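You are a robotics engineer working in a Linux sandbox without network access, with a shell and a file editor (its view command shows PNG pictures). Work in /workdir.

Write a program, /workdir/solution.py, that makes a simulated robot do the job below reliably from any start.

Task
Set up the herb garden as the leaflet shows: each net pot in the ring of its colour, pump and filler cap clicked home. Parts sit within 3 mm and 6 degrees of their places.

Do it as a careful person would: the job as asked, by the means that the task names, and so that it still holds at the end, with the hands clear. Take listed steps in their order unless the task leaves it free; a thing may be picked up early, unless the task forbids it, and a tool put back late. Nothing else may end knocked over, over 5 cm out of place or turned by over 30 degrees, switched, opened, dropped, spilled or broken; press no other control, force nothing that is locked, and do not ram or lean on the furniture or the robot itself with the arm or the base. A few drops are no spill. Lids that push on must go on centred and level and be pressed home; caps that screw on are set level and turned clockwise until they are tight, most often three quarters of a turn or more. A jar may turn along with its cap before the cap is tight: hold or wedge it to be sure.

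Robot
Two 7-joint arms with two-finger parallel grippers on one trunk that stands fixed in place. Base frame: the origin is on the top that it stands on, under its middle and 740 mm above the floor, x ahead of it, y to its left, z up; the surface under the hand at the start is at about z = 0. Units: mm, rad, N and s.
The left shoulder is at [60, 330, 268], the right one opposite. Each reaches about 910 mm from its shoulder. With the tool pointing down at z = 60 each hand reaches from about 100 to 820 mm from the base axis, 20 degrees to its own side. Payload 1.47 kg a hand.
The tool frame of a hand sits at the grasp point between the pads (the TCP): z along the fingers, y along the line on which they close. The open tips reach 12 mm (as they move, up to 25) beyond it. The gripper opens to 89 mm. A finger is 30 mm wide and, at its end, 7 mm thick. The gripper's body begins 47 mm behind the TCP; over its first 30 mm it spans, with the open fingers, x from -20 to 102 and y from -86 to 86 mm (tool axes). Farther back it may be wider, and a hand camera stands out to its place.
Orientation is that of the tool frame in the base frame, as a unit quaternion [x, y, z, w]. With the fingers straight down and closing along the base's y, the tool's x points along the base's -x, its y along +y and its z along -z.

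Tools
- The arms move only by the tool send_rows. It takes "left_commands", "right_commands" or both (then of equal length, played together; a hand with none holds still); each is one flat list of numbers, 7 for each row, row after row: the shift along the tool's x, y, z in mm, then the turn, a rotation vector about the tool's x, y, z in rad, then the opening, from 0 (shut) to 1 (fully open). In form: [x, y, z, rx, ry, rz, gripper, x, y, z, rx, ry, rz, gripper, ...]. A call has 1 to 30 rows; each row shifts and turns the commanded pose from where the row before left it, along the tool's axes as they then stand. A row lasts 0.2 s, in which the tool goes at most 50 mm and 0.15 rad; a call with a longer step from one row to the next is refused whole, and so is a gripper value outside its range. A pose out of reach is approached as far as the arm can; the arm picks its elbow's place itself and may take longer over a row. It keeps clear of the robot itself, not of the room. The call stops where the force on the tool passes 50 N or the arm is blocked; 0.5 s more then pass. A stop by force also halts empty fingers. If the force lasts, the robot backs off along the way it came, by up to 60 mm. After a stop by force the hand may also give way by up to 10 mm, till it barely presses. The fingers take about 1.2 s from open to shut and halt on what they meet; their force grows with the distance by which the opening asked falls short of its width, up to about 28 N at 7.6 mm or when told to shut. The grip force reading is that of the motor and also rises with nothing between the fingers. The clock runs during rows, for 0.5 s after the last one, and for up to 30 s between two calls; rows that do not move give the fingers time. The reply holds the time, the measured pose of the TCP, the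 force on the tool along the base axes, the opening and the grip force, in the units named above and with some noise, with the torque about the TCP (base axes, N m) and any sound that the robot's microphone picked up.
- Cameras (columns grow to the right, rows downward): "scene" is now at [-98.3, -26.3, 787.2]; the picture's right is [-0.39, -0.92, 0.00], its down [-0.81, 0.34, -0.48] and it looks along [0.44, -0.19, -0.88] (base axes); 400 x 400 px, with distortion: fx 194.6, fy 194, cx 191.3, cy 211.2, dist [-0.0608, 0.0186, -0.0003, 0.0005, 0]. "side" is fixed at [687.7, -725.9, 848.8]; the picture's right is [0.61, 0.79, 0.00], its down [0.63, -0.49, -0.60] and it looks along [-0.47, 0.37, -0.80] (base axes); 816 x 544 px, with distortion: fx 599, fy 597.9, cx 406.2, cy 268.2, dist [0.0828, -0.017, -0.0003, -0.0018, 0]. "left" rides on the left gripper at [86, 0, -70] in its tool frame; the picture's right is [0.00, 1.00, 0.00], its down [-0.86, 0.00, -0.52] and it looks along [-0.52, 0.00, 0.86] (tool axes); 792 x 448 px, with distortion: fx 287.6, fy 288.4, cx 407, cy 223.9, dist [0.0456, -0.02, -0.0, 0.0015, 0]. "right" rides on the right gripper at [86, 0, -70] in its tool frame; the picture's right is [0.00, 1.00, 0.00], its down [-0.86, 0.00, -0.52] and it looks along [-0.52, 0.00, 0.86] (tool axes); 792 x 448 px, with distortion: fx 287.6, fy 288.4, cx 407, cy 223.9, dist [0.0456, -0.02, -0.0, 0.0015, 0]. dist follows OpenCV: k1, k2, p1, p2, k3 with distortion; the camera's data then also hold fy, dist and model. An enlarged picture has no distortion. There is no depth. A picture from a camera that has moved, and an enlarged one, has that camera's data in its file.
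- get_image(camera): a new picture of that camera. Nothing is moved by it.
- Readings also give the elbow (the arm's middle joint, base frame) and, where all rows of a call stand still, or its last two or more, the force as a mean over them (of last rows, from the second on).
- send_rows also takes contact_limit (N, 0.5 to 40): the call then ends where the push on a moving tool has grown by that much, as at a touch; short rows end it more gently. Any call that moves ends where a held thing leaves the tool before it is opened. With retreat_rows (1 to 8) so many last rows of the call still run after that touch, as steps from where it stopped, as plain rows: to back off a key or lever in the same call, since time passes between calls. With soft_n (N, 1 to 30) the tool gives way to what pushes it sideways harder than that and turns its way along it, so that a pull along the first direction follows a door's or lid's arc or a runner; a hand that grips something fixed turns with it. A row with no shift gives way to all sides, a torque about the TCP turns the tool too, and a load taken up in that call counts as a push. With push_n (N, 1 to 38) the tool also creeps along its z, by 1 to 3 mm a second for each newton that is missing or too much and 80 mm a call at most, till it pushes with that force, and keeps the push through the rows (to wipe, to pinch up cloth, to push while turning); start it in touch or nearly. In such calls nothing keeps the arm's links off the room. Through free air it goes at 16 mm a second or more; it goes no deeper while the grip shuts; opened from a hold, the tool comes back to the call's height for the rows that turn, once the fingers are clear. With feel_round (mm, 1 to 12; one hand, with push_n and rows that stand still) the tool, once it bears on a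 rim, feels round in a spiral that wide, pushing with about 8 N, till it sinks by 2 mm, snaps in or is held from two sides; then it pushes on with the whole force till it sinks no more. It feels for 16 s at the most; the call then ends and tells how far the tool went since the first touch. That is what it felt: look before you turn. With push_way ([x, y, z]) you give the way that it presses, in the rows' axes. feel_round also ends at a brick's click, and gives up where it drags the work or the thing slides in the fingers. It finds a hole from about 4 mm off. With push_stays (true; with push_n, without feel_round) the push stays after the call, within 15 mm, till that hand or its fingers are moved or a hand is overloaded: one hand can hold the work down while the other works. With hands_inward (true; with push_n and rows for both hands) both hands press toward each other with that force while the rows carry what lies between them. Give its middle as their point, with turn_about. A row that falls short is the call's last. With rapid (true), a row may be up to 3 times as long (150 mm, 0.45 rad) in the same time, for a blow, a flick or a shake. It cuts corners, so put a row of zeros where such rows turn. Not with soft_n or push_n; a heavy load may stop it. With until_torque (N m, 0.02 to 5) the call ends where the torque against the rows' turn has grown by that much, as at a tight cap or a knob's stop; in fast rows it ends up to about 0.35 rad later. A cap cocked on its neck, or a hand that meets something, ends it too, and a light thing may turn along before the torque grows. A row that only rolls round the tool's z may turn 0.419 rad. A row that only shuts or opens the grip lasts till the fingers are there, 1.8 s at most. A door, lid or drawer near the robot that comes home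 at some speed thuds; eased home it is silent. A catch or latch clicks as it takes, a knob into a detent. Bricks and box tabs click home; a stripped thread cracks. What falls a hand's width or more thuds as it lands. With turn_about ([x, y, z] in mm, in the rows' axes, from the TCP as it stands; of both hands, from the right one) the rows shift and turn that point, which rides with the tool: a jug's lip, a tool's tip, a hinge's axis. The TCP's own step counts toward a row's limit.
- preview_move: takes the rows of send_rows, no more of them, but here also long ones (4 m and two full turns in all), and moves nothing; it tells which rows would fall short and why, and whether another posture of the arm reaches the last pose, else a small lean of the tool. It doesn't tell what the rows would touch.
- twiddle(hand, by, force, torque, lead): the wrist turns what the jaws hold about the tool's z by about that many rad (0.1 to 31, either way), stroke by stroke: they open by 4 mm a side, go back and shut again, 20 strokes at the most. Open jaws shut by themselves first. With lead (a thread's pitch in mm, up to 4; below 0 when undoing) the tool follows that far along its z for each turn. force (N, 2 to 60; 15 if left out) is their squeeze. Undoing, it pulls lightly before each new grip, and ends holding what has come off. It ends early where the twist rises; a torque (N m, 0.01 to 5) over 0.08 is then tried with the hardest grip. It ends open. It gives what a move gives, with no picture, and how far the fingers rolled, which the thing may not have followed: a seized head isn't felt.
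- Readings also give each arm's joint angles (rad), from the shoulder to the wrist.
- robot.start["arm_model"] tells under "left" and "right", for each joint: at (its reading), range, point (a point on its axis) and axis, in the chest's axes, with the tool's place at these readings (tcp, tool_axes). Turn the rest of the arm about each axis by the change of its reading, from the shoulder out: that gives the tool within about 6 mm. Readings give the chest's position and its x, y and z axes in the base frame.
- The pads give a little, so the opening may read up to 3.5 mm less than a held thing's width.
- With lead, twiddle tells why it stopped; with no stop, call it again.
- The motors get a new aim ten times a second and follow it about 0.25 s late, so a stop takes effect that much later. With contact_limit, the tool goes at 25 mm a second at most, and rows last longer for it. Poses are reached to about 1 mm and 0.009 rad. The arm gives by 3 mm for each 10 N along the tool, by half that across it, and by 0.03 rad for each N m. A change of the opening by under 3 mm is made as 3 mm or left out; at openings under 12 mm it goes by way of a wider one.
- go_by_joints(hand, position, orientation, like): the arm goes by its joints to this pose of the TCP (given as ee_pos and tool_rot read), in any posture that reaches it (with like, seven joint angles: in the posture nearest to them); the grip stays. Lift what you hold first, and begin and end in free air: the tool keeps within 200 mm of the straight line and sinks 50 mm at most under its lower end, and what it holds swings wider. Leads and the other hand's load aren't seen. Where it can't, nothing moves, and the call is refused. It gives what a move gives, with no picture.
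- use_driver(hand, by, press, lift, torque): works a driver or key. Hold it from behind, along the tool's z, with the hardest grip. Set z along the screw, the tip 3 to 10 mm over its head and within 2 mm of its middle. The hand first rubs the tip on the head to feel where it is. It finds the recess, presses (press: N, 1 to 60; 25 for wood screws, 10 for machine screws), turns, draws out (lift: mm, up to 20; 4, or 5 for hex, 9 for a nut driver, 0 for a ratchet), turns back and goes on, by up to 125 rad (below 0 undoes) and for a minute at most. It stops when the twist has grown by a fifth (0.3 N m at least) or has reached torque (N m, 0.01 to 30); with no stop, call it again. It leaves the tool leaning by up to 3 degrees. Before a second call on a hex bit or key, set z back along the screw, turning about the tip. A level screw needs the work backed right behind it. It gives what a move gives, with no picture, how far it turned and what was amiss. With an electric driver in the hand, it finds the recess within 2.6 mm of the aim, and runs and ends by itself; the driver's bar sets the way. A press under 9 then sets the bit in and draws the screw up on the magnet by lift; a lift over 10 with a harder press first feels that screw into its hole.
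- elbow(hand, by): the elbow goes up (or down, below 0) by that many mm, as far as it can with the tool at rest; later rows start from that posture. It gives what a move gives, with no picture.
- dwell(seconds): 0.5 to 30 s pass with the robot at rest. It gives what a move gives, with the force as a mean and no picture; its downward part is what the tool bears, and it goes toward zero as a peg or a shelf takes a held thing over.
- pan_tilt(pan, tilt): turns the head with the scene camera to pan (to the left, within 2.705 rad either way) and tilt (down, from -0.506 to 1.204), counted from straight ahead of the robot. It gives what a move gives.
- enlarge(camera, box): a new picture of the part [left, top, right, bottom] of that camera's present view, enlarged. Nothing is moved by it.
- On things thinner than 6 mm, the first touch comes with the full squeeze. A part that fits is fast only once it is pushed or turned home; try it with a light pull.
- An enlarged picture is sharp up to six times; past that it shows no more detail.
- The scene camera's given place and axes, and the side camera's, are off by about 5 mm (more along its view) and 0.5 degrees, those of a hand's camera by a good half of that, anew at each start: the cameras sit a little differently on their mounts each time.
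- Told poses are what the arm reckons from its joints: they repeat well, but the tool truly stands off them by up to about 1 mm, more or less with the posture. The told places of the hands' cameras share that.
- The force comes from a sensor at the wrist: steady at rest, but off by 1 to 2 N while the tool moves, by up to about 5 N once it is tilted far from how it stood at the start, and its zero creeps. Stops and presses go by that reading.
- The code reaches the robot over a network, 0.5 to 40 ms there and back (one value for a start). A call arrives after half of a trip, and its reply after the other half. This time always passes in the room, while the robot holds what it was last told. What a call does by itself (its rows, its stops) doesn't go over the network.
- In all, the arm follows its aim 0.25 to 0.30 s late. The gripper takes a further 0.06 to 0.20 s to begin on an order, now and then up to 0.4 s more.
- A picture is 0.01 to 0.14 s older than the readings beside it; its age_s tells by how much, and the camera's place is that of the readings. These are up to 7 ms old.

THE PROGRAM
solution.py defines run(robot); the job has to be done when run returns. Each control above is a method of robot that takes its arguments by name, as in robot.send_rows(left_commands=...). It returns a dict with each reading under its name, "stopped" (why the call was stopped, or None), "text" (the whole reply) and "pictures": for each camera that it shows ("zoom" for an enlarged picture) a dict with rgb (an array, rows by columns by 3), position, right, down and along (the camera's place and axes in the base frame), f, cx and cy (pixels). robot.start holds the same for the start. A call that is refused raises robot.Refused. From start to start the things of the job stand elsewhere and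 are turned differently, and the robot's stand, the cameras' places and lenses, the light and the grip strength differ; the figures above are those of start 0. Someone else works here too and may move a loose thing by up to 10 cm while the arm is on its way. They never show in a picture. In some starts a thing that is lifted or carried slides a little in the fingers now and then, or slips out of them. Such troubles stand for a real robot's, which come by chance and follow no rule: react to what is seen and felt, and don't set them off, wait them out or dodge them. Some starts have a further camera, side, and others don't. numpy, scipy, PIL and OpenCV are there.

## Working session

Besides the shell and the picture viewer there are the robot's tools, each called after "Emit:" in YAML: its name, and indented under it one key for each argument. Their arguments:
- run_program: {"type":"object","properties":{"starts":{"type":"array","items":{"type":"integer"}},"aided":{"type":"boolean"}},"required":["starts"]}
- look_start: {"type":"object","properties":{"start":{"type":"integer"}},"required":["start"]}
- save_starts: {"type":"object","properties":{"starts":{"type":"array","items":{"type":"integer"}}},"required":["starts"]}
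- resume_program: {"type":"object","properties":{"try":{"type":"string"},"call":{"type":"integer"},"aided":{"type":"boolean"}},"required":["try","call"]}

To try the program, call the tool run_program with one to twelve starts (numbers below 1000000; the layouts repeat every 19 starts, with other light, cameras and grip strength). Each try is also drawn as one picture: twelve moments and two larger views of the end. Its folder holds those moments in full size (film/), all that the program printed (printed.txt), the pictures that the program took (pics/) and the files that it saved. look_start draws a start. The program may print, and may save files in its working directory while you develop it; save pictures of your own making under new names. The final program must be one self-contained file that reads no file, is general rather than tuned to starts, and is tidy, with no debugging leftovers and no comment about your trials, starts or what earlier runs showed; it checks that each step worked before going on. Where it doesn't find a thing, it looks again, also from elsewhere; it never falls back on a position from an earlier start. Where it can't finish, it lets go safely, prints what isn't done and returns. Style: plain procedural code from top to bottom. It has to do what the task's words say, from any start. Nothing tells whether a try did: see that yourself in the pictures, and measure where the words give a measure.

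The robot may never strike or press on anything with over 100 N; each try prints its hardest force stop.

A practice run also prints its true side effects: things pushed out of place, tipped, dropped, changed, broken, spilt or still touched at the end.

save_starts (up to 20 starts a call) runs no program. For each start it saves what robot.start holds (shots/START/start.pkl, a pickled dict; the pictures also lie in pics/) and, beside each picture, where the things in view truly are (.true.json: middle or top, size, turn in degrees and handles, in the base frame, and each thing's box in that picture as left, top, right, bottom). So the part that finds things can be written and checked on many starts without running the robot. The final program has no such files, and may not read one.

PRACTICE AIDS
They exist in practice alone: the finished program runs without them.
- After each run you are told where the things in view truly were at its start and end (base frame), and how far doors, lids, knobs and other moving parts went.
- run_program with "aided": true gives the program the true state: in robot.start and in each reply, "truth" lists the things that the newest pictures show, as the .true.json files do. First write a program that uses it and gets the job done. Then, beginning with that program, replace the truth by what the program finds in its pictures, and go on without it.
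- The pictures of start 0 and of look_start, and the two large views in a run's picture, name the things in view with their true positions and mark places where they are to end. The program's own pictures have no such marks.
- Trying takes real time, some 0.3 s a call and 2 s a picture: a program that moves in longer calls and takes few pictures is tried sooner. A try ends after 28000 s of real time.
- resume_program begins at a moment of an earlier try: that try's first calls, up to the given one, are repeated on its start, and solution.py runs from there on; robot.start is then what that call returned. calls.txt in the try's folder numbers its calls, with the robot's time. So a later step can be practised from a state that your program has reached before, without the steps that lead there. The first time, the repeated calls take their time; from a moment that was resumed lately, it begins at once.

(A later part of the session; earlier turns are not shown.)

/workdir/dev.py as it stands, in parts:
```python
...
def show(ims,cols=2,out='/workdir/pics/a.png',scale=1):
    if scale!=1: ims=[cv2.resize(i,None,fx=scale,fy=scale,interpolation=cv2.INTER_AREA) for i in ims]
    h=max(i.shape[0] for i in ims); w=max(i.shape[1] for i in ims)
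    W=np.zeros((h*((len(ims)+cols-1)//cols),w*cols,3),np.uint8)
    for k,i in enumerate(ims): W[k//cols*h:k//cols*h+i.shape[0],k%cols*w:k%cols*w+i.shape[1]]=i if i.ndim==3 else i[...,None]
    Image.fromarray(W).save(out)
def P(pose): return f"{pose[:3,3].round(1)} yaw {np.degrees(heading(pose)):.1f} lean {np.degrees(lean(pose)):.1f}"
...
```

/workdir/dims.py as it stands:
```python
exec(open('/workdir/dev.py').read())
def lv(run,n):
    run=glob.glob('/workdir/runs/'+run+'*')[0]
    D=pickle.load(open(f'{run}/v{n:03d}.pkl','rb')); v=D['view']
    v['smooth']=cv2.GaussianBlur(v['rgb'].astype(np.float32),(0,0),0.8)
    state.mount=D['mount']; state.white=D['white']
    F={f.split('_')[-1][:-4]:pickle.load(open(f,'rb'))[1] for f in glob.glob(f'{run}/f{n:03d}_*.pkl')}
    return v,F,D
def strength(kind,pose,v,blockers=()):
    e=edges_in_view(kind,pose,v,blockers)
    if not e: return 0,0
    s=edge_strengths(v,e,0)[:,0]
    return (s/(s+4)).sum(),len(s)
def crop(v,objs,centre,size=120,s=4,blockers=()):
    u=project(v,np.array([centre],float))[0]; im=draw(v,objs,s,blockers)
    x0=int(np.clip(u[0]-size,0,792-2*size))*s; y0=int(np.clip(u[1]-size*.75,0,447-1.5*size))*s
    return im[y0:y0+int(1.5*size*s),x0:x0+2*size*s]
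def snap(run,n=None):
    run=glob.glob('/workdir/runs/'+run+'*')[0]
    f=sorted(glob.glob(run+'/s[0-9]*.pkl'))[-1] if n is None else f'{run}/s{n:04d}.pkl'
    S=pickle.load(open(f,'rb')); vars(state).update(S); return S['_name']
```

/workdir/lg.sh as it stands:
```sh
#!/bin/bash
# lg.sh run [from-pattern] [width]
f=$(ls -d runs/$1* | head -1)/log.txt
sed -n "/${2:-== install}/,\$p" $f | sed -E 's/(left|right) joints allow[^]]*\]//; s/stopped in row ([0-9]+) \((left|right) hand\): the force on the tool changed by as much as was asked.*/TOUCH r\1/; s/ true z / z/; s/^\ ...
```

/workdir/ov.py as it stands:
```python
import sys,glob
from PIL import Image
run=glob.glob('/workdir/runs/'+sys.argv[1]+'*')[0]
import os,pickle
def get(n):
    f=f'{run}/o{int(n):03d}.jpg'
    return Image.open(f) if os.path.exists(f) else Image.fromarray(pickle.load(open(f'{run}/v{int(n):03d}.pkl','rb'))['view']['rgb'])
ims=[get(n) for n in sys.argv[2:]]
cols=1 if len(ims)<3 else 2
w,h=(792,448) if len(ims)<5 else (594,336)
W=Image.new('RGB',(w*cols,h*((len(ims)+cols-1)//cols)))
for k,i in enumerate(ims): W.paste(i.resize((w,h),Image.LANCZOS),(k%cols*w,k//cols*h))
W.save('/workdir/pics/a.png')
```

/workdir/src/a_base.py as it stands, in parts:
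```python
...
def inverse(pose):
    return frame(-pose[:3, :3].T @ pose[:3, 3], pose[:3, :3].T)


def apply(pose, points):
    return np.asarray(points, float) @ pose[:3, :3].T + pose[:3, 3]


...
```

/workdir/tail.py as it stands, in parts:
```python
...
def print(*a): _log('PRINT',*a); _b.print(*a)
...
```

```bash
cd /workdir && for s in 0 1 2 3; do stat -c '%y %n' runs/019_start$s/log.txt runs/019_start$s/v001.pkl | cut -c12-19,36-; done; grep -E "search (cap|pump)" runs/018_start*/log.txt | cut -c1-120; ./lg.sh 019_start1 "== install deck" 200 | sed -n '1,32p'
```

```text
18:50:03 runs/019_start0/log.txt
18:44:46 runs/019_start0/v001.pkl
19:07:12 runs/019_start1/log.txt
18:44:30 runs/019_start1/v001.pkl
19:08:16 runs/019_start2/log.txt
18:44:46 runs/019_start2/v001.pkl
18:48:06 runs/019_start3/log.txt
18:44:30 runs/019_start3/v001.pkl
runs/018_start0/log.txt:[94 104s]  search cap [468.8, -516.6, 8.0] yaw 0.0 lean 0.0 0.4s
runs/018_start0/log.txt:[94 104s]  search pump [454.0, -459.1, 24.3] yaw -155.6 lean 90.7 0.5s
runs/018_start1/log.txt:[92 98s]  search cap [460.3, -199.1, 8.0] yaw 0.0 lean 0.0 0.5s
runs/018_start1/log.txt:[92 98s]  search pump [439.7, -58.3, 24.3] yaw 119.3 lean 90.6 0.6s
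runs/018_start1/log.txt:[137 173s]  search pump None 0.4s
runs/018_start1/log.txt:[178 206s]  search pump None 0.9s
runs/018_start1/log.txt:[218 237s]  search pump None 1.4s
runs/018_start2/log.txt:[92 99s]  search cap [497.3, -232.4, 8.0] yaw 0.0 lean 0.0 0.5s
runs/018_start2/log.txt:[92 99s]  search pump [464.6, -76.5, 8.0] yaw -0.0 lean 0.0 0.5s
runs/018_start3/log.txt:[93 103s]  search cap [446.7, -186.2, 8.0] yaw 0.0 lean 0.0 0.5s
runs/018_start3/log.txt:[93 103s]  search pump [442.7, -67.1, 24.0] yaw 102.4 lean 90.1 0.6s
runs/018_start4/log.txt:[92 98s]  search cap [474.7, -430.9, 8.0] yaw -0.0 lean 0.0 0.4s
runs/018_start4/log.txt:[92 98s]  search pump [458.0, -332.1, 24.0] yaw 38.0 lean 90.1 0.5s
runs/018_start7/log.txt:[93 102s]  search cap None 0.4s
runs/018_start7/log.txt:[93 102s]  search pump [464.8, -403.2, 24.4] yaw -20.8 lean 91.0 0.6s
runs/018_start7/log.txt:[131 157s]  search cap None 0.6s
162 == install deck
164 plan deck [234.4, 465.0, 20.5] yaw -8.5 lean 0.0 -> left w 11.2 pitch -0.25 polar [197.69, 0.84, 59.25, 0.58, -0.14, 0.21] rest None 0.1s
167 v38 deck e0.89 m1.89 [234.6, 465.2, 20.6] yaw -8.6 lean 0.1 | err [-1.4, 1.2, -0.2] z[20.0, 43.0] tilt 0
170 jaws 1.2 -> 12.0 27.4
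176 v39 in hand e0.85 d [0.3 0.6 0.1] [ 2.  3. -1.] | err [-0.4, 1.9, 0.8] z[124.0, 147.0] tilt 0
176 v39 tank e0.88 m1.88 [305.0, 119.1, -0.9] yaw -0.0 lean 0.0 
179 lower off [ 0.36 -0.42  8.97] F [3.6, -0.7, -2.2] 
180 rows {'push_n': 5} pos [261.0, 124.2, 100.4] F [0.7, -0.6, 2.5] w 12.0 | 
181 rows {'push_n': 8, 'feel_round': 4} pos [262.2, 123.2, 91.0] F [1.3, 0.2, 1.2] w 12.0 |  went: [1.4, -0.7, -8.8] stopped in row 3 (left hand): it sank and bears again, or is held from two sides
184 v40 tank e0.74 m1.74 [304.7, 121.3, -0.5] yaw 0.1 lean 0.0 
184 v40 deck e0.52 m1.52 [304.7, 118.7, 54.8] yaw 0.3 lean 4.7 | err [-1.2, 3.6, 3.0] z[38.0, 87.0] tilt 6
184 v40 deck e0.84 m1.84 [305.4, 116.7, 52.0] yaw 0.2 lean 5.8 | err [-0.6, 1.9, 0.2] z[38.0, 87.0] tilt 6
184 seated deck False [ 0.7 -3.5 -3.5] lean 5.8
186 plan deck [305.4, 116.7, 52.0] yaw 0.2 lean 5.8 -> left w 11.2 pitch -0.45 polar [298.13, -0.83, 93.0, -0.74, 0.23, 0.26] rest None 0.2s
189 v41 deck e0.81 m1.81 [305.6, 115.3, 51.8] yaw 0.0 lean 6.0 | err [-0.4, 0.5, 0.0] z[38.0, 87.0] tilt 6
192 jaws 1.2 -> 12.0 28.2
197 v42 in hand e0.78 d [ 1.1  0.3 -0.4] [-2.  0.  4.] | err [-1.0, 0.2, 0.1] z[124.0, 148.0] tilt 0
197 v42 tank e0.91 m1.91 [304.4, 121.3, -1.0] yaw 0.1 lean 0.0 
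200 lower off [-0.13 -0.73  5.1 ] F [0.1, -0.6, 0.7] 
201 lower 8 1.5 off [-0.13 -0.53  5.2 ] F [0.0, -0.7, 0.7] 
204 v43 tank e0.82 m1.82 [304.8, 120.3, -0.6] yaw 0.1 lean 0.0 
204 v43 deck e0.34 m0.00 [306.0, 123.6, 56.4] yaw -0.3 lean 2.9 | err [0.4, 1.5, -4.4] z[56.0, 87.0] tilt 2
204 v43 deck e0.81 m1.81 [304.6, 122.5, 60.2] yaw 0.4 lean 1.8 | err [-0.4, 0.1, -0.5] z[56.0, 87.0] tilt 2
204 seated deck False [-0.2  1.9  4.8] lean 1.8
206 plan deck [304.6, 122.5, 60.2] yaw 0.4 lean 1.8 -> left w 11.2 pitch 0.00 polar [289.7, -0.81, 96.03, -0.76, 0.02, 0.02] rest None 0.4s
209 v44 deck e0.83 m1.83 [304.2, 123.0, 60.2] yaw 0.4 lean 1.9 | err [-0.8, 0.7, -0.5] z[56.0, 87.0] tilt 2
212 jaws 1.2 -> 12.0 27.9
217 v45 in hand e0.84 d [ 1.3  0.5 -0. ] [2. 3. 6.] | err [-0.8, 1.1, 0.2] z[123.0, 148.0] tilt 0
217 v45 tank e0.86 m1.86 [304.4, 121.2, -0.9] yaw 0.1 lean 0.0 
220 lower off [-0.46 -0.96  0.93] F [-0.1, -0.1, 2.2] 
223 v46 tank e0.93 m1.93 [304.5, 120.9, -0.7] yaw 0.1 lean 0.0 
223 v46 deck e0.84 m1.84 [304.8, 121.6, 55.8] yaw 0.2 lean 0.1 | err [-0.3, 0.6, -0.9] z[56.0, 79.0] tilt 0
```

```bash
cd /workdir && ./lg.sh 019_start1 "== install orange" 200 | sed -n '1,30p' | grep -v preview; echo; ./lg.sh 019_start1 "== install post" 230 | grep -v preview | head -40
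```

```text
280 == install orange pot
282 plan orange pot [179.6, 2.1, 0.0] yaw 0.0 lean 0.0 -> left w 42 pitch 0.00 polar [349.03, -1.22, 59.07, 0.73, -0.0, -0.0] rest None 2.1s
285 v56 orange pot e0.94 m1.93 [179.9, 2.9, 0.1] yaw 151.7 lean 0.7 | err [-1.2, 0.1, 0.1] z[0.0, 44.0] tilt 0
290 PRINT the fingers did not close on the orange pot
292 plan orange pot [179.9, 2.9, 0.1] yaw 151.7 lean 0.7 -> left w 42 pitch 0.00 polar [347.68, -1.22, 59.18, 0.48, 0.0, -0.01] rest None 2.1s
295 v57 orange pot e0.03 m0.00 [176.4, 3.5, 0.4] yaw 137.7 lean 4.4 | err [85.0, 18.7, 0.3] z[0.0, 44.0] tilt 0
295 PRINT the orange pot is not where it was
304 search orange pot None 4.0s
342 search orange pot None 5.4s
382 search orange pot [-66.5, -103.6, 126.9] yaw 179.6 lean 139.0 7.4s
386 plan orange pot [-66.5, -103.6, 126.9] yaw 179.6 lean 139.0 -> left w 42 pitch 1.25 polar [450.33, -1.76, 106.74, 1.63, -1.21, 0.36] rest [480.0, 170.0, -0.0] yaw -90.0 lean 0.0 0.4s
390 v85 orange pot e0.43 m0.00 [-72.5, -107.9, 126.8] yaw -34.9 lean 139.6 | err [-148.2, -91.8, 88.1] z[0.0, 44.0] tilt 0
390 PRINT the orange pot is not where it was
411 !! travel the right hand has no free way

719 == install post
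723 plan post [412.3, 337.5, 8.3] yaw -9.3 lean 0.0 -> left w 16 pitch 0.00 polar [352.42, 0.02, 174.65, -0.18, -0.0, 0.0] rest None 3.3s
726 v143 post e0.93 m1.93 [412.4, 337.0, 8.7] yaw 171.5 lean 0.2 | err [-0.2, -0.0, 0.7] z[8.0, 178.0] tilt 0
729 jaws 6.0 -> 16.0 24.7
734 v144 in hand e0.85 d [1.4 0.3 0.2] [-1.  3. -0.] | err [-0.5, 0.8, 0.9] z[84.0, 254.0] tilt 0
734 v144 tank e0.70 m1.70 [304.7, 120.8, -0.1] yaw 0.2 lean 0.0 
737 lower off [-0.53  0.05 44.39] F [0.4, 0.1, 1.1] 
738 rows {'push_n': 5} pos [375.9, 121.6, 230.2] F [0.0, 0.3, 4.4] w 16.0 | 
739 rows {'push_n': 8, 'feel_round': 4} pos [375.2, 121.5, 228.7] F [-0.8, -1.3, 7.1] w 16.0 |  went: [-0.5, 0.0, -1.4]
743 v145 in hand e0.85 d [-1.9 -0.1 -1.7] [  3. -36.  -0.] | err [-0.4, 0.3, 1.2] z[87.0, 258.0] tilt 2
743 v145 tank e0.76 m1.76 [304.9, 120.8, 0.0] yaw 0.1 lean 0.0 
746 lower off [-0.58  0.39 44.42] F [0.6, -0.1, 0.7] 
747 rows {'push_n': 5} pos [375.1, 121.7, 228.7] F [-0.4, 0.4, 4.0] w 16.0 | 
748 rows {'push_n': 8, 'feel_round': 4} pos [374.9, 121.9, 227.3] F [0.4, -1.9, 7.4] w 16.0 |  went: [-0.3, 0.0, -1.4]
752 v146 in hand e0.84 d [-2.6  0.1 -1.4] [ -2. -42.  -0.] | err [-0.0, 0.4, 1.0] z[87.0, 258.0] tilt 2
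752 v146 tank e0.71 m1.71 [304.7, 120.7, 0.1] yaw 0.1 lean 0.0 
755 lower off [-0.4   0.32 44.24] F [0.0, -0.1, 0.7] 
756 rows {'push_n': 5} pos [374.8, 121.4, 227.2] F [-0.4, 0.6, 4.1] w 16.0 | 
757 rows {'push_n': 8, 'feel_round': 4} pos [374.6, 121.1, 225.9] F [-0.8, -0.8, 8.1] w 16.0 |  went: [-0.3, -0.1, -1.2]
760 PRINT the post does not go in
763 v147 in hand e0.87 d [-0.9 -0.1  1.1] [  3. -15.   4.] | err [0.3, 0.2, 0.4] z[36.0, 206.0] tilt 2
766 lower off [1.66 0.76 5.51] F [0.4, 0.0, 0.1] 
767 lower off [0.66 0.46 2.51] F [0.4, -0.1, 0.8] 
771 plan post [414.2, 337.0, 11.2] yaw 171.7 lean 0.0 -> left w 16 pitch 0.00 polar [354.27, 0.02, 177.6, -0.16, -0.0, -0.0] rest None 3.2s
774 v148 post e0.33 m0.00 [416.7, 346.3, 11.3] yaw 174.0 lean 1.1 | err [-63.6, 33.7, 34.3] z[27.0, 98.0] tilt 72
774 PRINT the post is not where it was
783 v151 post e0.21 m0.00 [265.1, 408.7, 29.4] yaw 13.8 lean 0.1 | err [-214.8, 97.5, 52.4] z[27.0, 98.0] tilt 72
783 v151 post e0.20 m0.00 [296.0, 414.6, 60.7] yaw 20.4 lean 0.1 | err [-183.9, 103.5, 83.7] z[27.0, 98.0] tilt 72
783 search post [522.7, 292.3, -0.7] yaw -7.2 lean 89.6 7.3s
783 plan post [522.7, 292.3, -0.7] yaw -7.2 lean 89.6 -> NONE 0.3s
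783 plan post [522.7, 292.3, -0.7] yaw -7.2 lean 89.6 -> NONE 0.3s
783 PRINT no hand can get at the post
785 PRINT Not done: post, lamp
```

```bash
cd /workdir && cat > t17.py <<'E'
exec(open('dims.py').read())
ims=[]
for r,n in (('019_start1',144),('019_start1',145),('019_start1',146),('017_start5',84)):
    v,F,D=lv(r,n)
    p=F['post']; t=F['tank']
    print(P(p),P(t),apply(inverse(t),apply(p,[(0,0,0),(0,0,170)])).round(1))
    ims.append(crop(v,[('post',p),('tank',t)],apply(t,(72.5,0,70)),size=50,s=5))
    ims.append(crop(v,[],apply(t,(72.5,0,70)),size=50,s=5))
show(ims,4,scale=0.8)
E
python t17.py; cp pics/a.png pics/b.png; python ov.py 019_start1 39 42 144 145
```

```text
[376.4 121.7  84.9] yaw -179.5 lean 0.1 [304.7 120.8  -0.1] yaw 0.2 lean 0.0 [[ 71.7   0.6  85. ]
 [ 71.8   0.8 255. ]]
[370.5 122.2  88.2] yaw 179.9 lean 2.1 [304.9 120.8   0. ] yaw 0.1 lean 0.0 [[ 65.6   1.2  88.2]
 [ 72.    1.4 258.1]]
[370.5 120.9  88.1] yaw 179.9 lean 2.3 [304.7 120.7   0.1] yaw 0.1 lean 0.0 [[ 65.8   0.   88. ]
 [ 72.7   1.  257.9]]
[325.5 169.2  86. ] yaw -0.0 lean 0.1 [255.1 169.4  -0.3] yaw -0.1 lean 0.0 [[ 70.4  -0.   86.3]
 [ 70.8   0.1 256.3]]
```

View /workdir/pics/b.png

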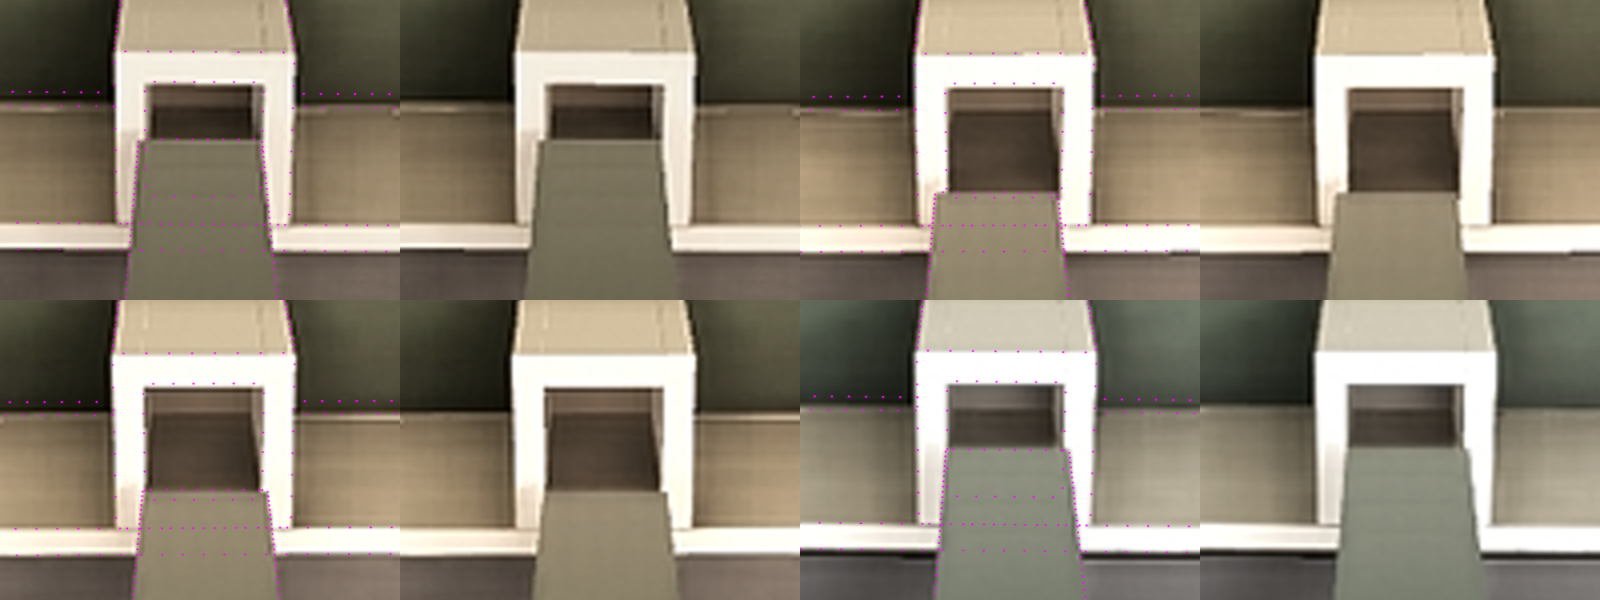

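View /workdir/pics/a.png

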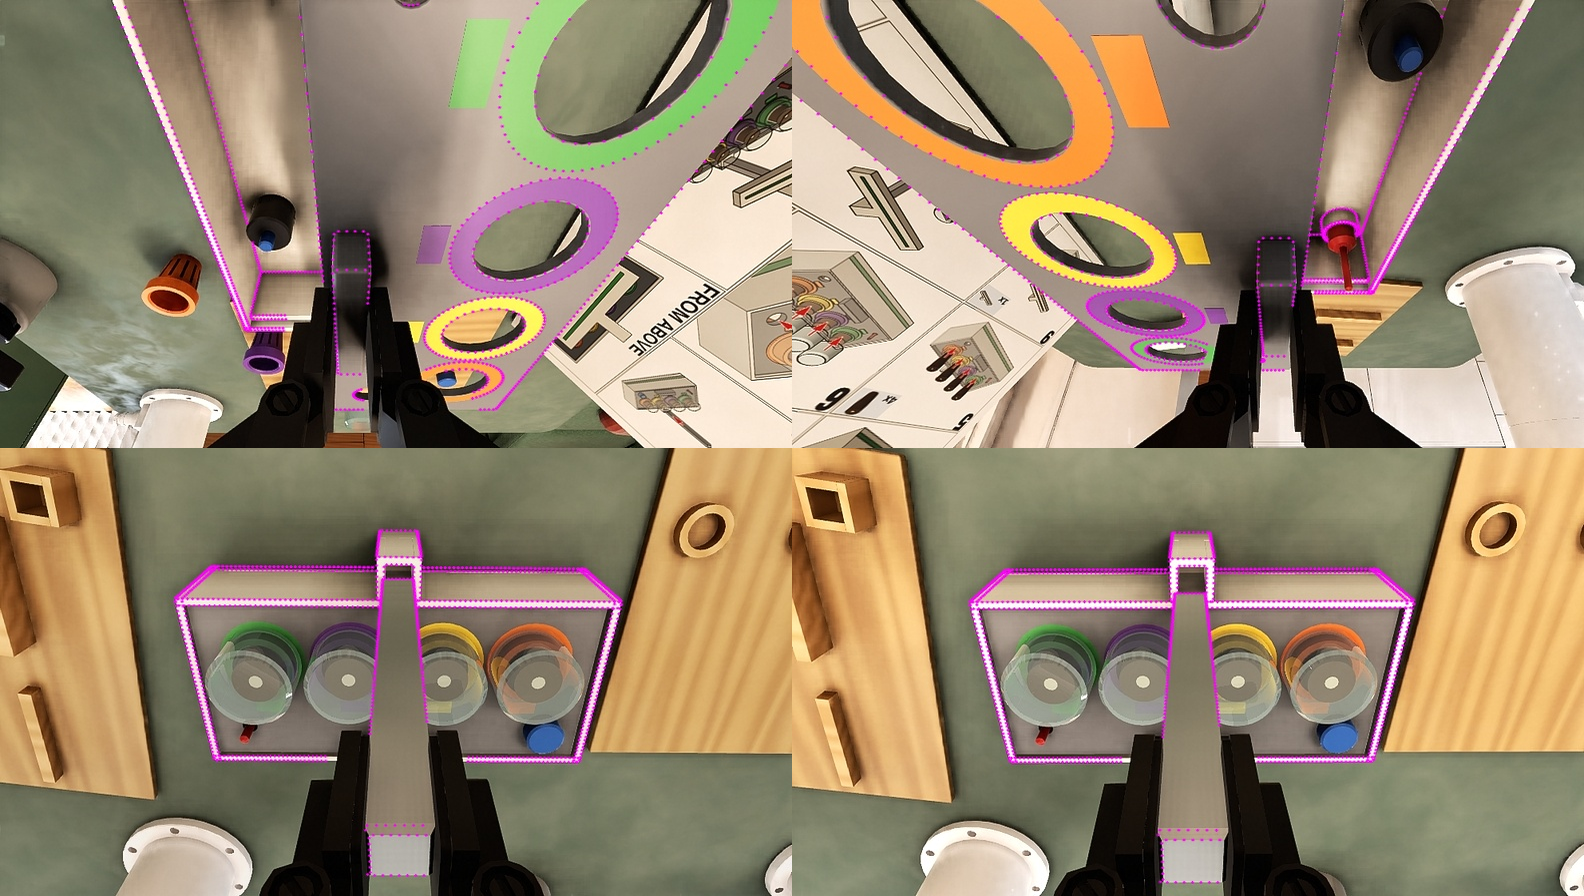

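```bash
cd /workdir && wc -l src/*.py tail.py && cat src/a_base.py src/b_fit.py
```

```text
  238 src/a_base.py
  212 src/b_fit.py
  206 src/c_find.py
  116 src/d_move.py
  330 src/e_world.py
  184 src/f_plan.py
  337 src/g_hand.py
   85 tail.py
 1708 total
"""Sets up the herb garden: float, pump, deck, pots, plugs, domes, cap, post, lamp.

Every part is found and measured by fitting its shape to the edges in pictures of the hand cameras.
Poses are 4 x 4 matrices in the base frame; lengths are in mm and angles in rad.
"""
import re
from itertools import product
from types import SimpleNamespace

import cv2
import numpy as np
from scipy.linalg import block_diag
from scipy.optimize import least_squares, linear_sum_assignment
from scipy.spatial import ConvexHull
from scipy.spatial.transform import Rotation

UP = np.array([0.0, 0.0, 1.0])
DOWN = np.diag([-1.0, 1.0, -1.0])
HANDS = ("left", "right")
SIDE = {"left": 1, "right": -1}
SHOULDER = {"left": np.array([60.0, 330.0]), "right": np.array([60.0, -330.0])}
FULL_WIDTH = 88.8

state = SimpleNamespace()


class Trouble(Exception):
    """A step did not work out, but may do so at another try."""


class Hopeless(Exception):
    """The job cannot be finished."""


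# ---------------------------------------------------------------- poses

def rot(vector):
    return Rotation.from_rotvec(np.asarray(vector, float)).as_matrix()


def rotvec(matrix):
    return Rotation.from_matrix(matrix[:3, :3]).as_rotvec()


def about_z(angle):
    return rot([0, 0, angle])


def about_y(angle):
    return rot([0, angle, 0])


def frame(position=(0, 0, 0), axes=None):
    pose = np.eye(4)
    pose[:3, 3] = position
    if axes is not None:
        pose[:3, :3] = axes
    return pose


def inverse(pose):
    return frame(-pose[:3, :3].T @ pose[:3, 3], pose[:3, :3].T)


def apply(pose, points):
    return np.asarray(points, float) @ pose[:3, :3].T + pose[:3, 3]


def shifted(pose, by):
    return frame(pose[:3, 3] + by, pose[:3, :3])


def unit(vector):
    return vector / np.maximum(np.linalg.norm(vector, axis=-1, keepdims=True), 1e-9)


def wrap(angle):
    return (angle + np.pi) % (2 * np.pi) - np.pi


def turn_between(a, b):
    """The rotation vector that takes direction a to direction b the shortest way."""
    axis = np.cross(a, b)
    return unit(axis) * np.arctan2(np.linalg.norm(axis), np.dot(a, b))


def angle_between(a, b):
    return np.linalg.norm(rotvec(a @ inverse(b)))


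def heading(pose):
    return np.arctan2(pose[1, 0], pose[0, 0])


def lean(pose):
    """The angle between a part's own z axis and the vertical."""
    return np.arccos(np.clip(pose[2, 2], -1, 1))


def grid(xs, ys, zs=(0.0,)):
    return np.stack(np.meshgrid(xs, ys, zs, indexing="ij"), -1).reshape(-1, 3).astype(float)


# ---------------------------------------------------------------- shapes

def block(x0, x1, y0, y1, z0, z1):
    return grid((x0, x1), (y0, y1), (z0, z1))


def circle(radius, z, x=0.0, y=0.0, count=32):
    angles = np.arange(count) * 2 * np.pi / count
    return np.stack([x + radius * np.cos(angles), y + radius * np.sin(angles), np.full(count, float(z))], 1)


def rectangle(x0, x1, y0, y1, z):
    return np.array([(x0, y0, z), (x1, y0, z), (x1, y1, z), (x0, y1, z)], float)


def lathe(*profile, x=0.0, y=0.0):
    return np.vstack([circle(radius, z, x, y) for radius, z in profile])


def hull_planes(corners):
    return np.unique(ConvexHull(corners).equations.round(5), axis=0)


def make_shape(solids, holes=(), spacing=1.5, white=False):
    """Samples the edges of convex solids and of holes or marks in their level faces.

    The top faces of a white shape are brighter than whatever borders on them.
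    """
    edges = []
    for corners in solids:
        hull = ConvexHull(corners)
        for face, (triangle, neighbours) in enumerate(zip(hull.simplices, hull.neighbors)):
            for k, other in enumerate(neighbours):
                first, second = hull.equations[face, :3], hull.equations[other, :3]
                if other > face and first @ second < 0.9999:
                    off_top = second if first[2] > 0.99 else first if second[2] > 0.99 else 0 * UP
                    edges.append((*corners[np.delete(triangle, k)], first, second, off_top))
    for outline in holes:
        edges += [(a, b, UP, UP, np.cross(UP, unit(b - a))) for a, b in zip(outline, np.roll(outline, -1, 0))]
    samples = []
    for a, b, *normals in edges:
        count = max(1, round(np.linalg.norm(b - a) / spacing))
        samples += [(a + (b - a) * (k + 0.5) / count, unit(b - a), *normals) for k in range(count)]
    points, ways, first, second, off_top = np.array(samples).transpose(1, 0, 2)
    bend = (first * second).sum(1)
    corners, hulls = np.vstack(solids), [hull_planes(solid) for solid in solids]
    inside, skin = [], [points[::max(1, round(3 / spacing))]]
    for solid, planes in zip(solids, hulls):
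        low, high = solid.min(0), solid.max(0)
        filling = grid(*(np.linspace(a, b, int((b - a) / (2 * spacing)) + 3) for a, b in zip(low, high)))
        depth = -(filling @ planes[:, :3].T + planes[:, 3]).max(1)
        inside.append(filling[depth > 1])
        skin.append(filling[np.abs(depth) < 0.01])
    return {"points": points, "ways": ways, "first": first, "second": second, "darker": off_top * white,
            "sharp": (bend < 0.9) | (bend > 0.99995), "solids": solids, "corners": corners,
            "hulls": hulls, "inside": np.vstack(inside), "skin": np.vstack(skin),
            "middle": (corners.min(0) + corners.max(0)) / 2, "radius": np.linalg.norm(np.ptp(corners, axis=0)) / 2}


def hidden(hulls, eye, points):
    """Which points lie behind any of the convex hulls as seen from the eye."""
    result = np.zeros(len(points), bool)
    for planes in hulls:
        start = planes[:, :3] @ eye + planes[:, 3] + 0.05
        slope = (points - eye) @ planes[:, :3].T
        crossing = -start / np.where(np.abs(slope) < 1e-9, 1e-9, slope)
        enter = np.where(slope < -1e-9, crossing, 0).max(1)
        leave = np.where(slope >= -1e-9, crossing, 1).min(1)
        result |= (enter < leave) & (enter < 0.999)
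    return result


# Tank, deck and lamp have x towards their back and y along their length. The origin lies in the middle of a
# part's foot; that of the lamp lies on its top, over the socket.
RING_Y = (84.0, 28.0, -28.0, -84.0)
RING_X = 18.0
POT_COLOURS = ("yellow", "orange", "green", "purple")
FLOOR_Z, LEDGE_Z, RIM_Z = 8.0, 56.0, 64.5
CUP_AT = (-32.0, 100.0, FLOOR_Z)
PEG_AT = (-32.0, -50.0, FLOOR_Z)
FILLER_AT = (-33.0, -100.0, 5.0)
SOCKET_X, SOCKET_Z = 72.5, 20.0

SHAPES = {
    "tank": make_shape(
        [block(-60, -56, -130, 130, 0, RIM_Z), block(56, 60, -130, 130, 0, RIM_Z),
         block(-60, 60, -130, -126, 0, RIM_Z), block(-60, 60, 126, 130, 0, RIM_Z),
         block(-60, 60, -130, 130, 0, FLOOR_Z), block(60, 85, -12.5, 12.5, 0, RIM_Z),
         block(-56, 56, 120, 126, 0, LEDGE_Z), block(-56, 56, -126, -120, 0, LEDGE_Z),
         lathe((15.6, FLOOR_Z), (15.6, 22), x=CUP_AT[0], y=CUP_AT[1]),
         lathe((4, FLOOR_Z), (4, 17), (3.2, 18), x=PEG_AT[0], y=PEG_AT[1])],
        [rectangle(SOCKET_X - 8.3, SOCKET_X + 8.3, -8.3, 8.3, RIM_Z), circle(13.4, 22, *CUP_AT[:2]),
         rectangle(-56, 56, -120, 120, FLOOR_Z + 0.1)[::-1]],
        spacing=3, white=True),
    "deck": make_shape(
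        [block(-54.8, 54.8, -124.8, 124.8, 0, 5), block(-49.6, -38.4, -34.5, 34.5, 5, 22.5)],
        [circle(radius, 5, RING_X, y) for radius in (27, 18.8) for y in RING_Y]
        + [circle(4.8, 5, *CUP_AT[:2]), circle(9, 5, *FILLER_AT[:2])], spacing=3),
    "lamp": make_shape(
        [block(-75.5, -35.5, -109.7, 109.7, -13.6, 0), block(-35.5, 12.3, -12.3, 12.3, -14, 0),
         block(-12.3, 12.3, -12.3, 12.3, -38, -14)], [rectangle(-58.5, -52.5, -100, 100, 0)], spacing=3, white=True),
    "post": make_shape([np.vstack([block(-8, 8, -8, 8, 1.4, 168.6), block(-6.6, 6.6, -6.6, 6.6, 0, 170)])], spacing=2),
    "float": make_shape([lathe((12, 0), (12, 25.5), (8, 29.5)), lathe((3, 29.5), (3, 67.7), (1, 70))]),
    "pump": make_shape([lathe((16, 0), (16, 26.5), (14.5, 28)), lathe((5, 28), (5, 39), (4, 40))]),
    "pot": make_shape([lathe((13.1, 0), (18, 34)), lathe((21.2, 34), (21.2, 44))], [circle(16.65, 44)]),
    "plug": make_shape([lathe((10.2, 0), (14.2, 36), (14.2, 54))], [circle(4, 54)]),
    "dome": make_shape([lathe((25, 0), (25, 32.5), (22, 36))]),
    "cap": make_shape([lathe((8.8, 0), (8.8, 5.3)), lathe((12.4, 5.3), (12.4, 16.5), (11, 18))]),
    "leaflet": make_shape([np.vstack([block(0, 150, -210, 210, 0, 3), block(140, 150, -210, 210, 285, 290)])],
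                          spacing=8),
    "rack": make_shape([block(-14, 14, -14, 14, 0, 30), block(-110, -20, 35, 45, 0, 25),
                        block(-110, -20, 155, 165, 0, 25)], spacing=3),
    "column": make_shape([lathe((64, 0), (64, 12)), lathe((50, 12), (50, 160)), lathe((62, 160), (62, 330))], spacing=8),
    "pole": make_shape([lathe((50, 0), (50, 110)), lathe((18, 110), (18, 600))], spacing=8),
}


def tip_reach(width):
    """How far the fingertips reach beyond the TCP at an opening: they move on an arc."""
    return np.sqrt(55 ** 2 - (width / 2 - 9) ** 2) - 30.6


def finger_boxes(width, widest=None):
    """Boxes (tool frame) that hold the fingers and their links at all openings from width to widest."""
    inner, outer = width / 2, (widest or width) / 2
    tip, back = tip_reach(max(width, 18)), tip_reach(widest or width)
    one = [(-15, 15, inner, outer + 7, back - 41, tip), (-10, 10, inner, outer + 14, back - 42, tip - 9),
           (-12, 12, inner + 2, outer + 24, back - 55, tip - 38),
           (-10, 10, inner + 10, min(outer + 52, 86), back - 85, tip - 52)]
    return one + [(x0, x1, -y1, -y0, z0, z1) for x0, x1, y0, y1, z0, z1 in one]


BODY_BOXES = [(-24, 24, -52, 52, -85, -47), (-38, 38, -55, 55, -185, -85), (-56, -30, -22, 22, -119, -79),
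              (-48, 48, -48, 48, -300, -185)]
CAMERA_BOXES = [(72, 108, -14, 14, -100, -65), (30, 80, -8, 8, -130, -85)]


# ---------------------------------------------------------------- fitting shapes to pictures

def camera_pose(picture):
    axes = np.stack([picture["right"], picture["down"], picture["along"]], 1)
    return frame(picture["position"], Rotation.from_matrix(axes).as_matrix())


def make_view(hand, picture, width):
    """An enlarged (undistorted) picture with all that is needed to measure in it."""
    told = camera_pose(picture)
    held_at = told @ inverse(state.camera_on_tool[hand])
    own = [block(*np.add(box, (-1, 1) * 3)) for box in finger_boxes(width) + BODY_BOXES[:1]]
    return {"hand": hand, "told": told, "tool": held_at, "own": [hull_planes(box) for box in own],
            "fingers": [apply(held_at, box) for box in own],
            "f": picture["f"], "centre": np.array([picture["cx"], picture["cy"]]), "rgb": picture["rgb"],
            "smooth": cv2.GaussianBlur(picture["rgb"].astype(np.float32), (0, 0), 0.8)}


def camera(view):
    return view["told"] @ state.mount[view["hand"]]


def project(view, points):
    local = apply(inverse(camera(view)), points)
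    return view["centre"] + view["f"] * local[..., :2] / np.maximum(local[..., 2:], 1)


def in_sight(view, points, blockers=()):
    """Which points are in the picture and neither behind the hand nor behind a blocker (kind, pose)."""
    pixels = project(view, points)
    result = (pixels > 3).all(1) & (pixels < np.array(view["rgb"].shape[1::-1]) - 4).all(1)
    eye = camera(view)[:3, 3]
    for hulls, pose in [(view["own"], view["tool"])] + [(SHAPES[kind]["hulls"], pose) for kind, pose in blockers]:
        if result.any():
            back = inverse(pose)
            result[result] = ~hidden(hulls, apply(back, eye), apply(back, points[result]))
    return result


def in_the_way(kind, pose, views, things):
    """Those of the things (kind, pose) that may hide some of a part in the views."""
    centre, radius = middle(kind, pose), SHAPES[kind]["radius"]
    sight = np.vstack([np.linspace(centre, camera(view)[:3, 3], 20) for view in views])
    return [(other, at) for other, at in things if other != "dome"
            and np.linalg.norm(sight - middle(other, at), axis=1).min() < radius + SHAPES[other]["radius"] + 10]


def edges_in_view(kind, pose, view, blockers=()):
    """The edge samples of a part that a view shows, or None.

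    "rate" is how many pixels an edge moves along its normal for each mm that its point moves.
    """
    shape, seen_from = SHAPES[kind], camera(view)
    rays = apply(inverse(pose), seen_from[:3, 3]) - shape["points"]
    first, second = (rays * shape["first"]).sum(1) > 0, (rays * shape["second"]).sum(1) > 0
    chosen = np.flatnonzero((first != second) | (first & shape["sharp"]))
    chosen = chosen[in_sight(view, apply(pose, shape["points"][chosen]), [(kind, pose), *blockers])]
    if len(chosen) < 8:
        return None
    points = apply(pose, shape["points"][chosen])
    pixels = project(view, points)
    along, darker = (project(view, points + 0.1 * shape[key][chosen] @ pose[:3, :3].T) - pixels
                     for key in ("ways", "darker"))
    normals = unit(along)[:, ::-1] * [-1, 1]
    local = apply(inverse(seen_from), points)
    rate = view["f"] / local[:, 2:] * np.column_stack([normals, -(normals * local[:, :2]).sum(1) / local[:, 2]])
    return {"points": points, "pixels": pixels, "normals": normals, "rate": rate @ seen_from[:3, :3].T,
            "falling": np.sign((darker * normals).sum(1)), "scale": view["f"] / np.median(local[:, 2])}


def edge_strengths(view, edges, count, step=1.0):
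    """The change of colour across each edge sample, at offsets of -count to count steps along its normal."""
    offsets = np.arange(-count - 1, count + 2)[None, :, None] * step
    normals = edges["normals"]
    line = edges["pixels"][:, None] + offsets * normals[:, None]
    colours = sum(cv2.remap(view["smooth"], (line + beside * normals[:, None, ::-1] * [1, -1]).astype(np.float32),
                            None, cv2.INTER_LINEAR, borderMode=cv2.BORDER_REPLICATE) for beside in (-1.5, 0, 1.5))
    change = (colours[:, 2:] - colours[:, :-2]) / 6
    falling = edges["falling"][:, None]
    return np.where(falling == 0, np.linalg.norm(change, axis=2), np.maximum(0, -falling * change.sum(2) / 1.7))


def edge_offsets(view, edges, count):
    """For each edge sample, the offset (pixels) of the likeliest edge near it, and how sure that edge is."""
    strength = edge_strengths(view, edges, count + 1)
    inner, offsets = strength[:, 1:-1], np.arange(-count, count + 1)
    peaks = (inner >= strength[:, :-2]) & (inner > strength[:, 2:]) & (inner > 1.5)
    merit = peaks * np.sqrt(np.minimum(inner, 20)) * np.exp(-0.5 * (offsets / (0.6 * count)) ** 2)
    rows, best = np.arange(len(merit)), merit.argmax(1)
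    before, peak, after = (strength[rows, best + k] for k in range(3))
    found = merit[rows, best] > 0
    offset = offsets[best] + 0.5 * (before - after) / np.minimum(before - 2 * peak + after, -1e-6)
    return found * offset, found * np.minimum(peak / 6, 1)


def doubt(shift, turn, shift_axes=np.eye(3), turn_axes=np.eye(3)):
    """How far a pose may be off (one standard deviation): shifts along and turns about the given axes."""
    return block_diag(shift_axes[:3, :3] * shift, turn_axes[:3, :3] * turn)


def middle(kind, pose):
    return apply(pose, SHAPES[kind]["middle"])


def nudged(kind, pose, twist):
    """The pose shifted by twist[:3] and turned by twist[3:] about the part's middle."""
    axes = rot(twist[3:]) @ pose[:3, :3]
    return frame(middle(kind, pose) + twist[:3] - axes @ SHAPES[kind]["middle"], axes)


def twist_rates(edges, about):
    return np.hstack([edges["rate"], np.cross(edges["points"] - about, edges["rate"])])


def rough_fit(kind, pose, views, spread, blockers=()):
    """Searches the whole spread, by random trials that narrow down, for the pose whose edges match best."""
    count, rates, tables = 24, [], []
    for view in views:
        edges = edges_in_view(kind, pose, view, blockers)
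        if edges:
            rate = twist_rates(edges, middle(kind, pose)) @ spread
            step = max(0.6, 3 * np.percentile(np.linalg.norm(rate, axis=1), 90) / count)
            strength = edge_strengths(view, edges, count, step)
            rates.append(rate / step)
            tables.append(strength / (strength + 5 * max(1, step)))
    if not rates:
        return pose
    every = slice(None, None, 1 + sum(map(len, rates)) // 500)
    rates, table = np.vstack(rates)[every], np.vstack(tables)[every].astype(np.float32)
    best, chance = np.zeros((1, 6)), np.random.default_rng(0)
    for blur, width in ((2.0, 1.0), (1.3, 0.4), (0.8, 0.15), (0.5, 0.06)):
        trials = best[chance.integers(len(best), size=1200)] + width * chance.normal(size=(1200, 6))
        columns = np.clip(np.rint(trials @ rates.T).astype(int) + count, 0, 2 * count)
        merit = cv2.GaussianBlur(table, (13, 1), blur)[np.arange(len(rates)), columns].mean(1)
        best = trials[np.argsort(0.002 * (trials ** 2).sum(1) - merit)[:15]]
    return nudged(kind, pose, spread @ best[0])


def edge_weights(edges, offset, sure, count):
    """Robust weights; all the samples of one view together count as about twenty independent ones."""
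    noise = max(0.35, 0.08 * edges["scale"])
    return sure / (1 + (3 * offset / count) ** 2) ** 2 * min(1, 20 / len(sure)) / noise ** 2


def fit(kind, guess, views, spread, blockers=(), rough=1):
    """The pose, within about the spread of the guess, at which the part's edges lie on those in the views."""
    pose = guess
    for k in range(rough):
        pose = rough_fit(kind, pose, views, spread * 0.4 ** k, blockers)
    off = np.linalg.pinv(spread) @ np.r_[middle(kind, pose) - middle(kind, guess), rotvec(pose @ inverse(guess))]
    for count in (5, 4, 3, 3):
        matrix, vector = np.eye(6), -off
        for view in views:
            edges = edges_in_view(kind, pose, view, blockers)
            if edges:
                offset, sure = edge_offsets(view, edges, count)
                rates = twist_rates(edges, middle(kind, pose)) @ spread
                weighted = rates.T * edge_weights(edges, offset, sure, count)
                matrix, vector = matrix + weighted @ rates, vector + weighted @ offset
        off = off + np.linalg.solve(matrix, vector)
        pose = nudged(kind, guess, spread @ off)
    return pose


def edge_support(kind, pose, views, blockers=()):
    """The share of the part's visible edges that the views confirm; each view may be a little off as a whole."""
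    votes, total = 0, 10
    for view in views:
        edges = edges_in_view(kind, pose, view, blockers)
        if edges:
            slack = max(1.0, 0.35 * edges["scale"])
            offset, sure = edge_offsets(view, edges, int(2 * slack) + 2)
            shifts = grid(*[np.linspace(-1.2, 1.2, 7) * slack] * 2)[:, :2]
            votes += ((np.abs(offset - shifts @ edges["normals"].T) < 0.8 * slack) @ np.minimum(1, 2 * sure)).max()
            total += len(offset)
    return votes / total


def calibrate(hand, tank, views):
    """Works out how a hand's camera truly sits on its mount, from views of the tank from all sides."""
    limits = np.r_[3, 3, 5, 0.006, 0.006, 0.006, 20, 20, 0.1]
    marks = rectangle(-60, 60, -100, 100, RIM_Z)
    singles = [fit("tank", tank, [view], doubt((4, 4, 5), (0.002, 0.002, 0.012)), rough=2) for view in views]
    targets = [project(view, apply(single, marks)) for view, single in zip(views, singles)]

    def use(unknowns):
        state.mount[hand] = frame(unknowns[:3], rot(unknowns[3:6]))
        return nudged("tank", tank, np.r_[unknowns[6:8], 0, 0, 0, unknowns[8]])

    def mark_misses(unknowns):
        points = apply(use(unknowns), marks)
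        return np.r_[np.ravel([project(view, points) for view in views]) - np.ravel(targets), unknowns / limits]

    def edge_misses(unknowns, matches):
        pose = use(unknowns)
        return np.concatenate([weights * ((project(view, apply(pose, points)) - pixels) * normals).sum(1)
                               for view, points, pixels, normals, weights in matches] + [unknowns / limits])

    unknowns = least_squares(mark_misses, np.zeros(9), loss="cauchy", x_scale=limits).x
    for count in (4, 3, 3):
        pose, matches = use(unknowns), []
        for view in views:
            edges = edges_in_view("tank", pose, view)
            if edges:
                offset, sure = edge_offsets(view, edges, count)
                matches.append((view, apply(inverse(pose), edges["points"]),
                                edges["pixels"] + offset[:, None] * edges["normals"], edges["normals"],
                                np.sqrt(edge_weights(edges, offset, sure, count))))
        unknowns = least_squares(edge_misses, unknowns, x_scale=limits, args=(matches,)).x
    return use(unknowns)
```

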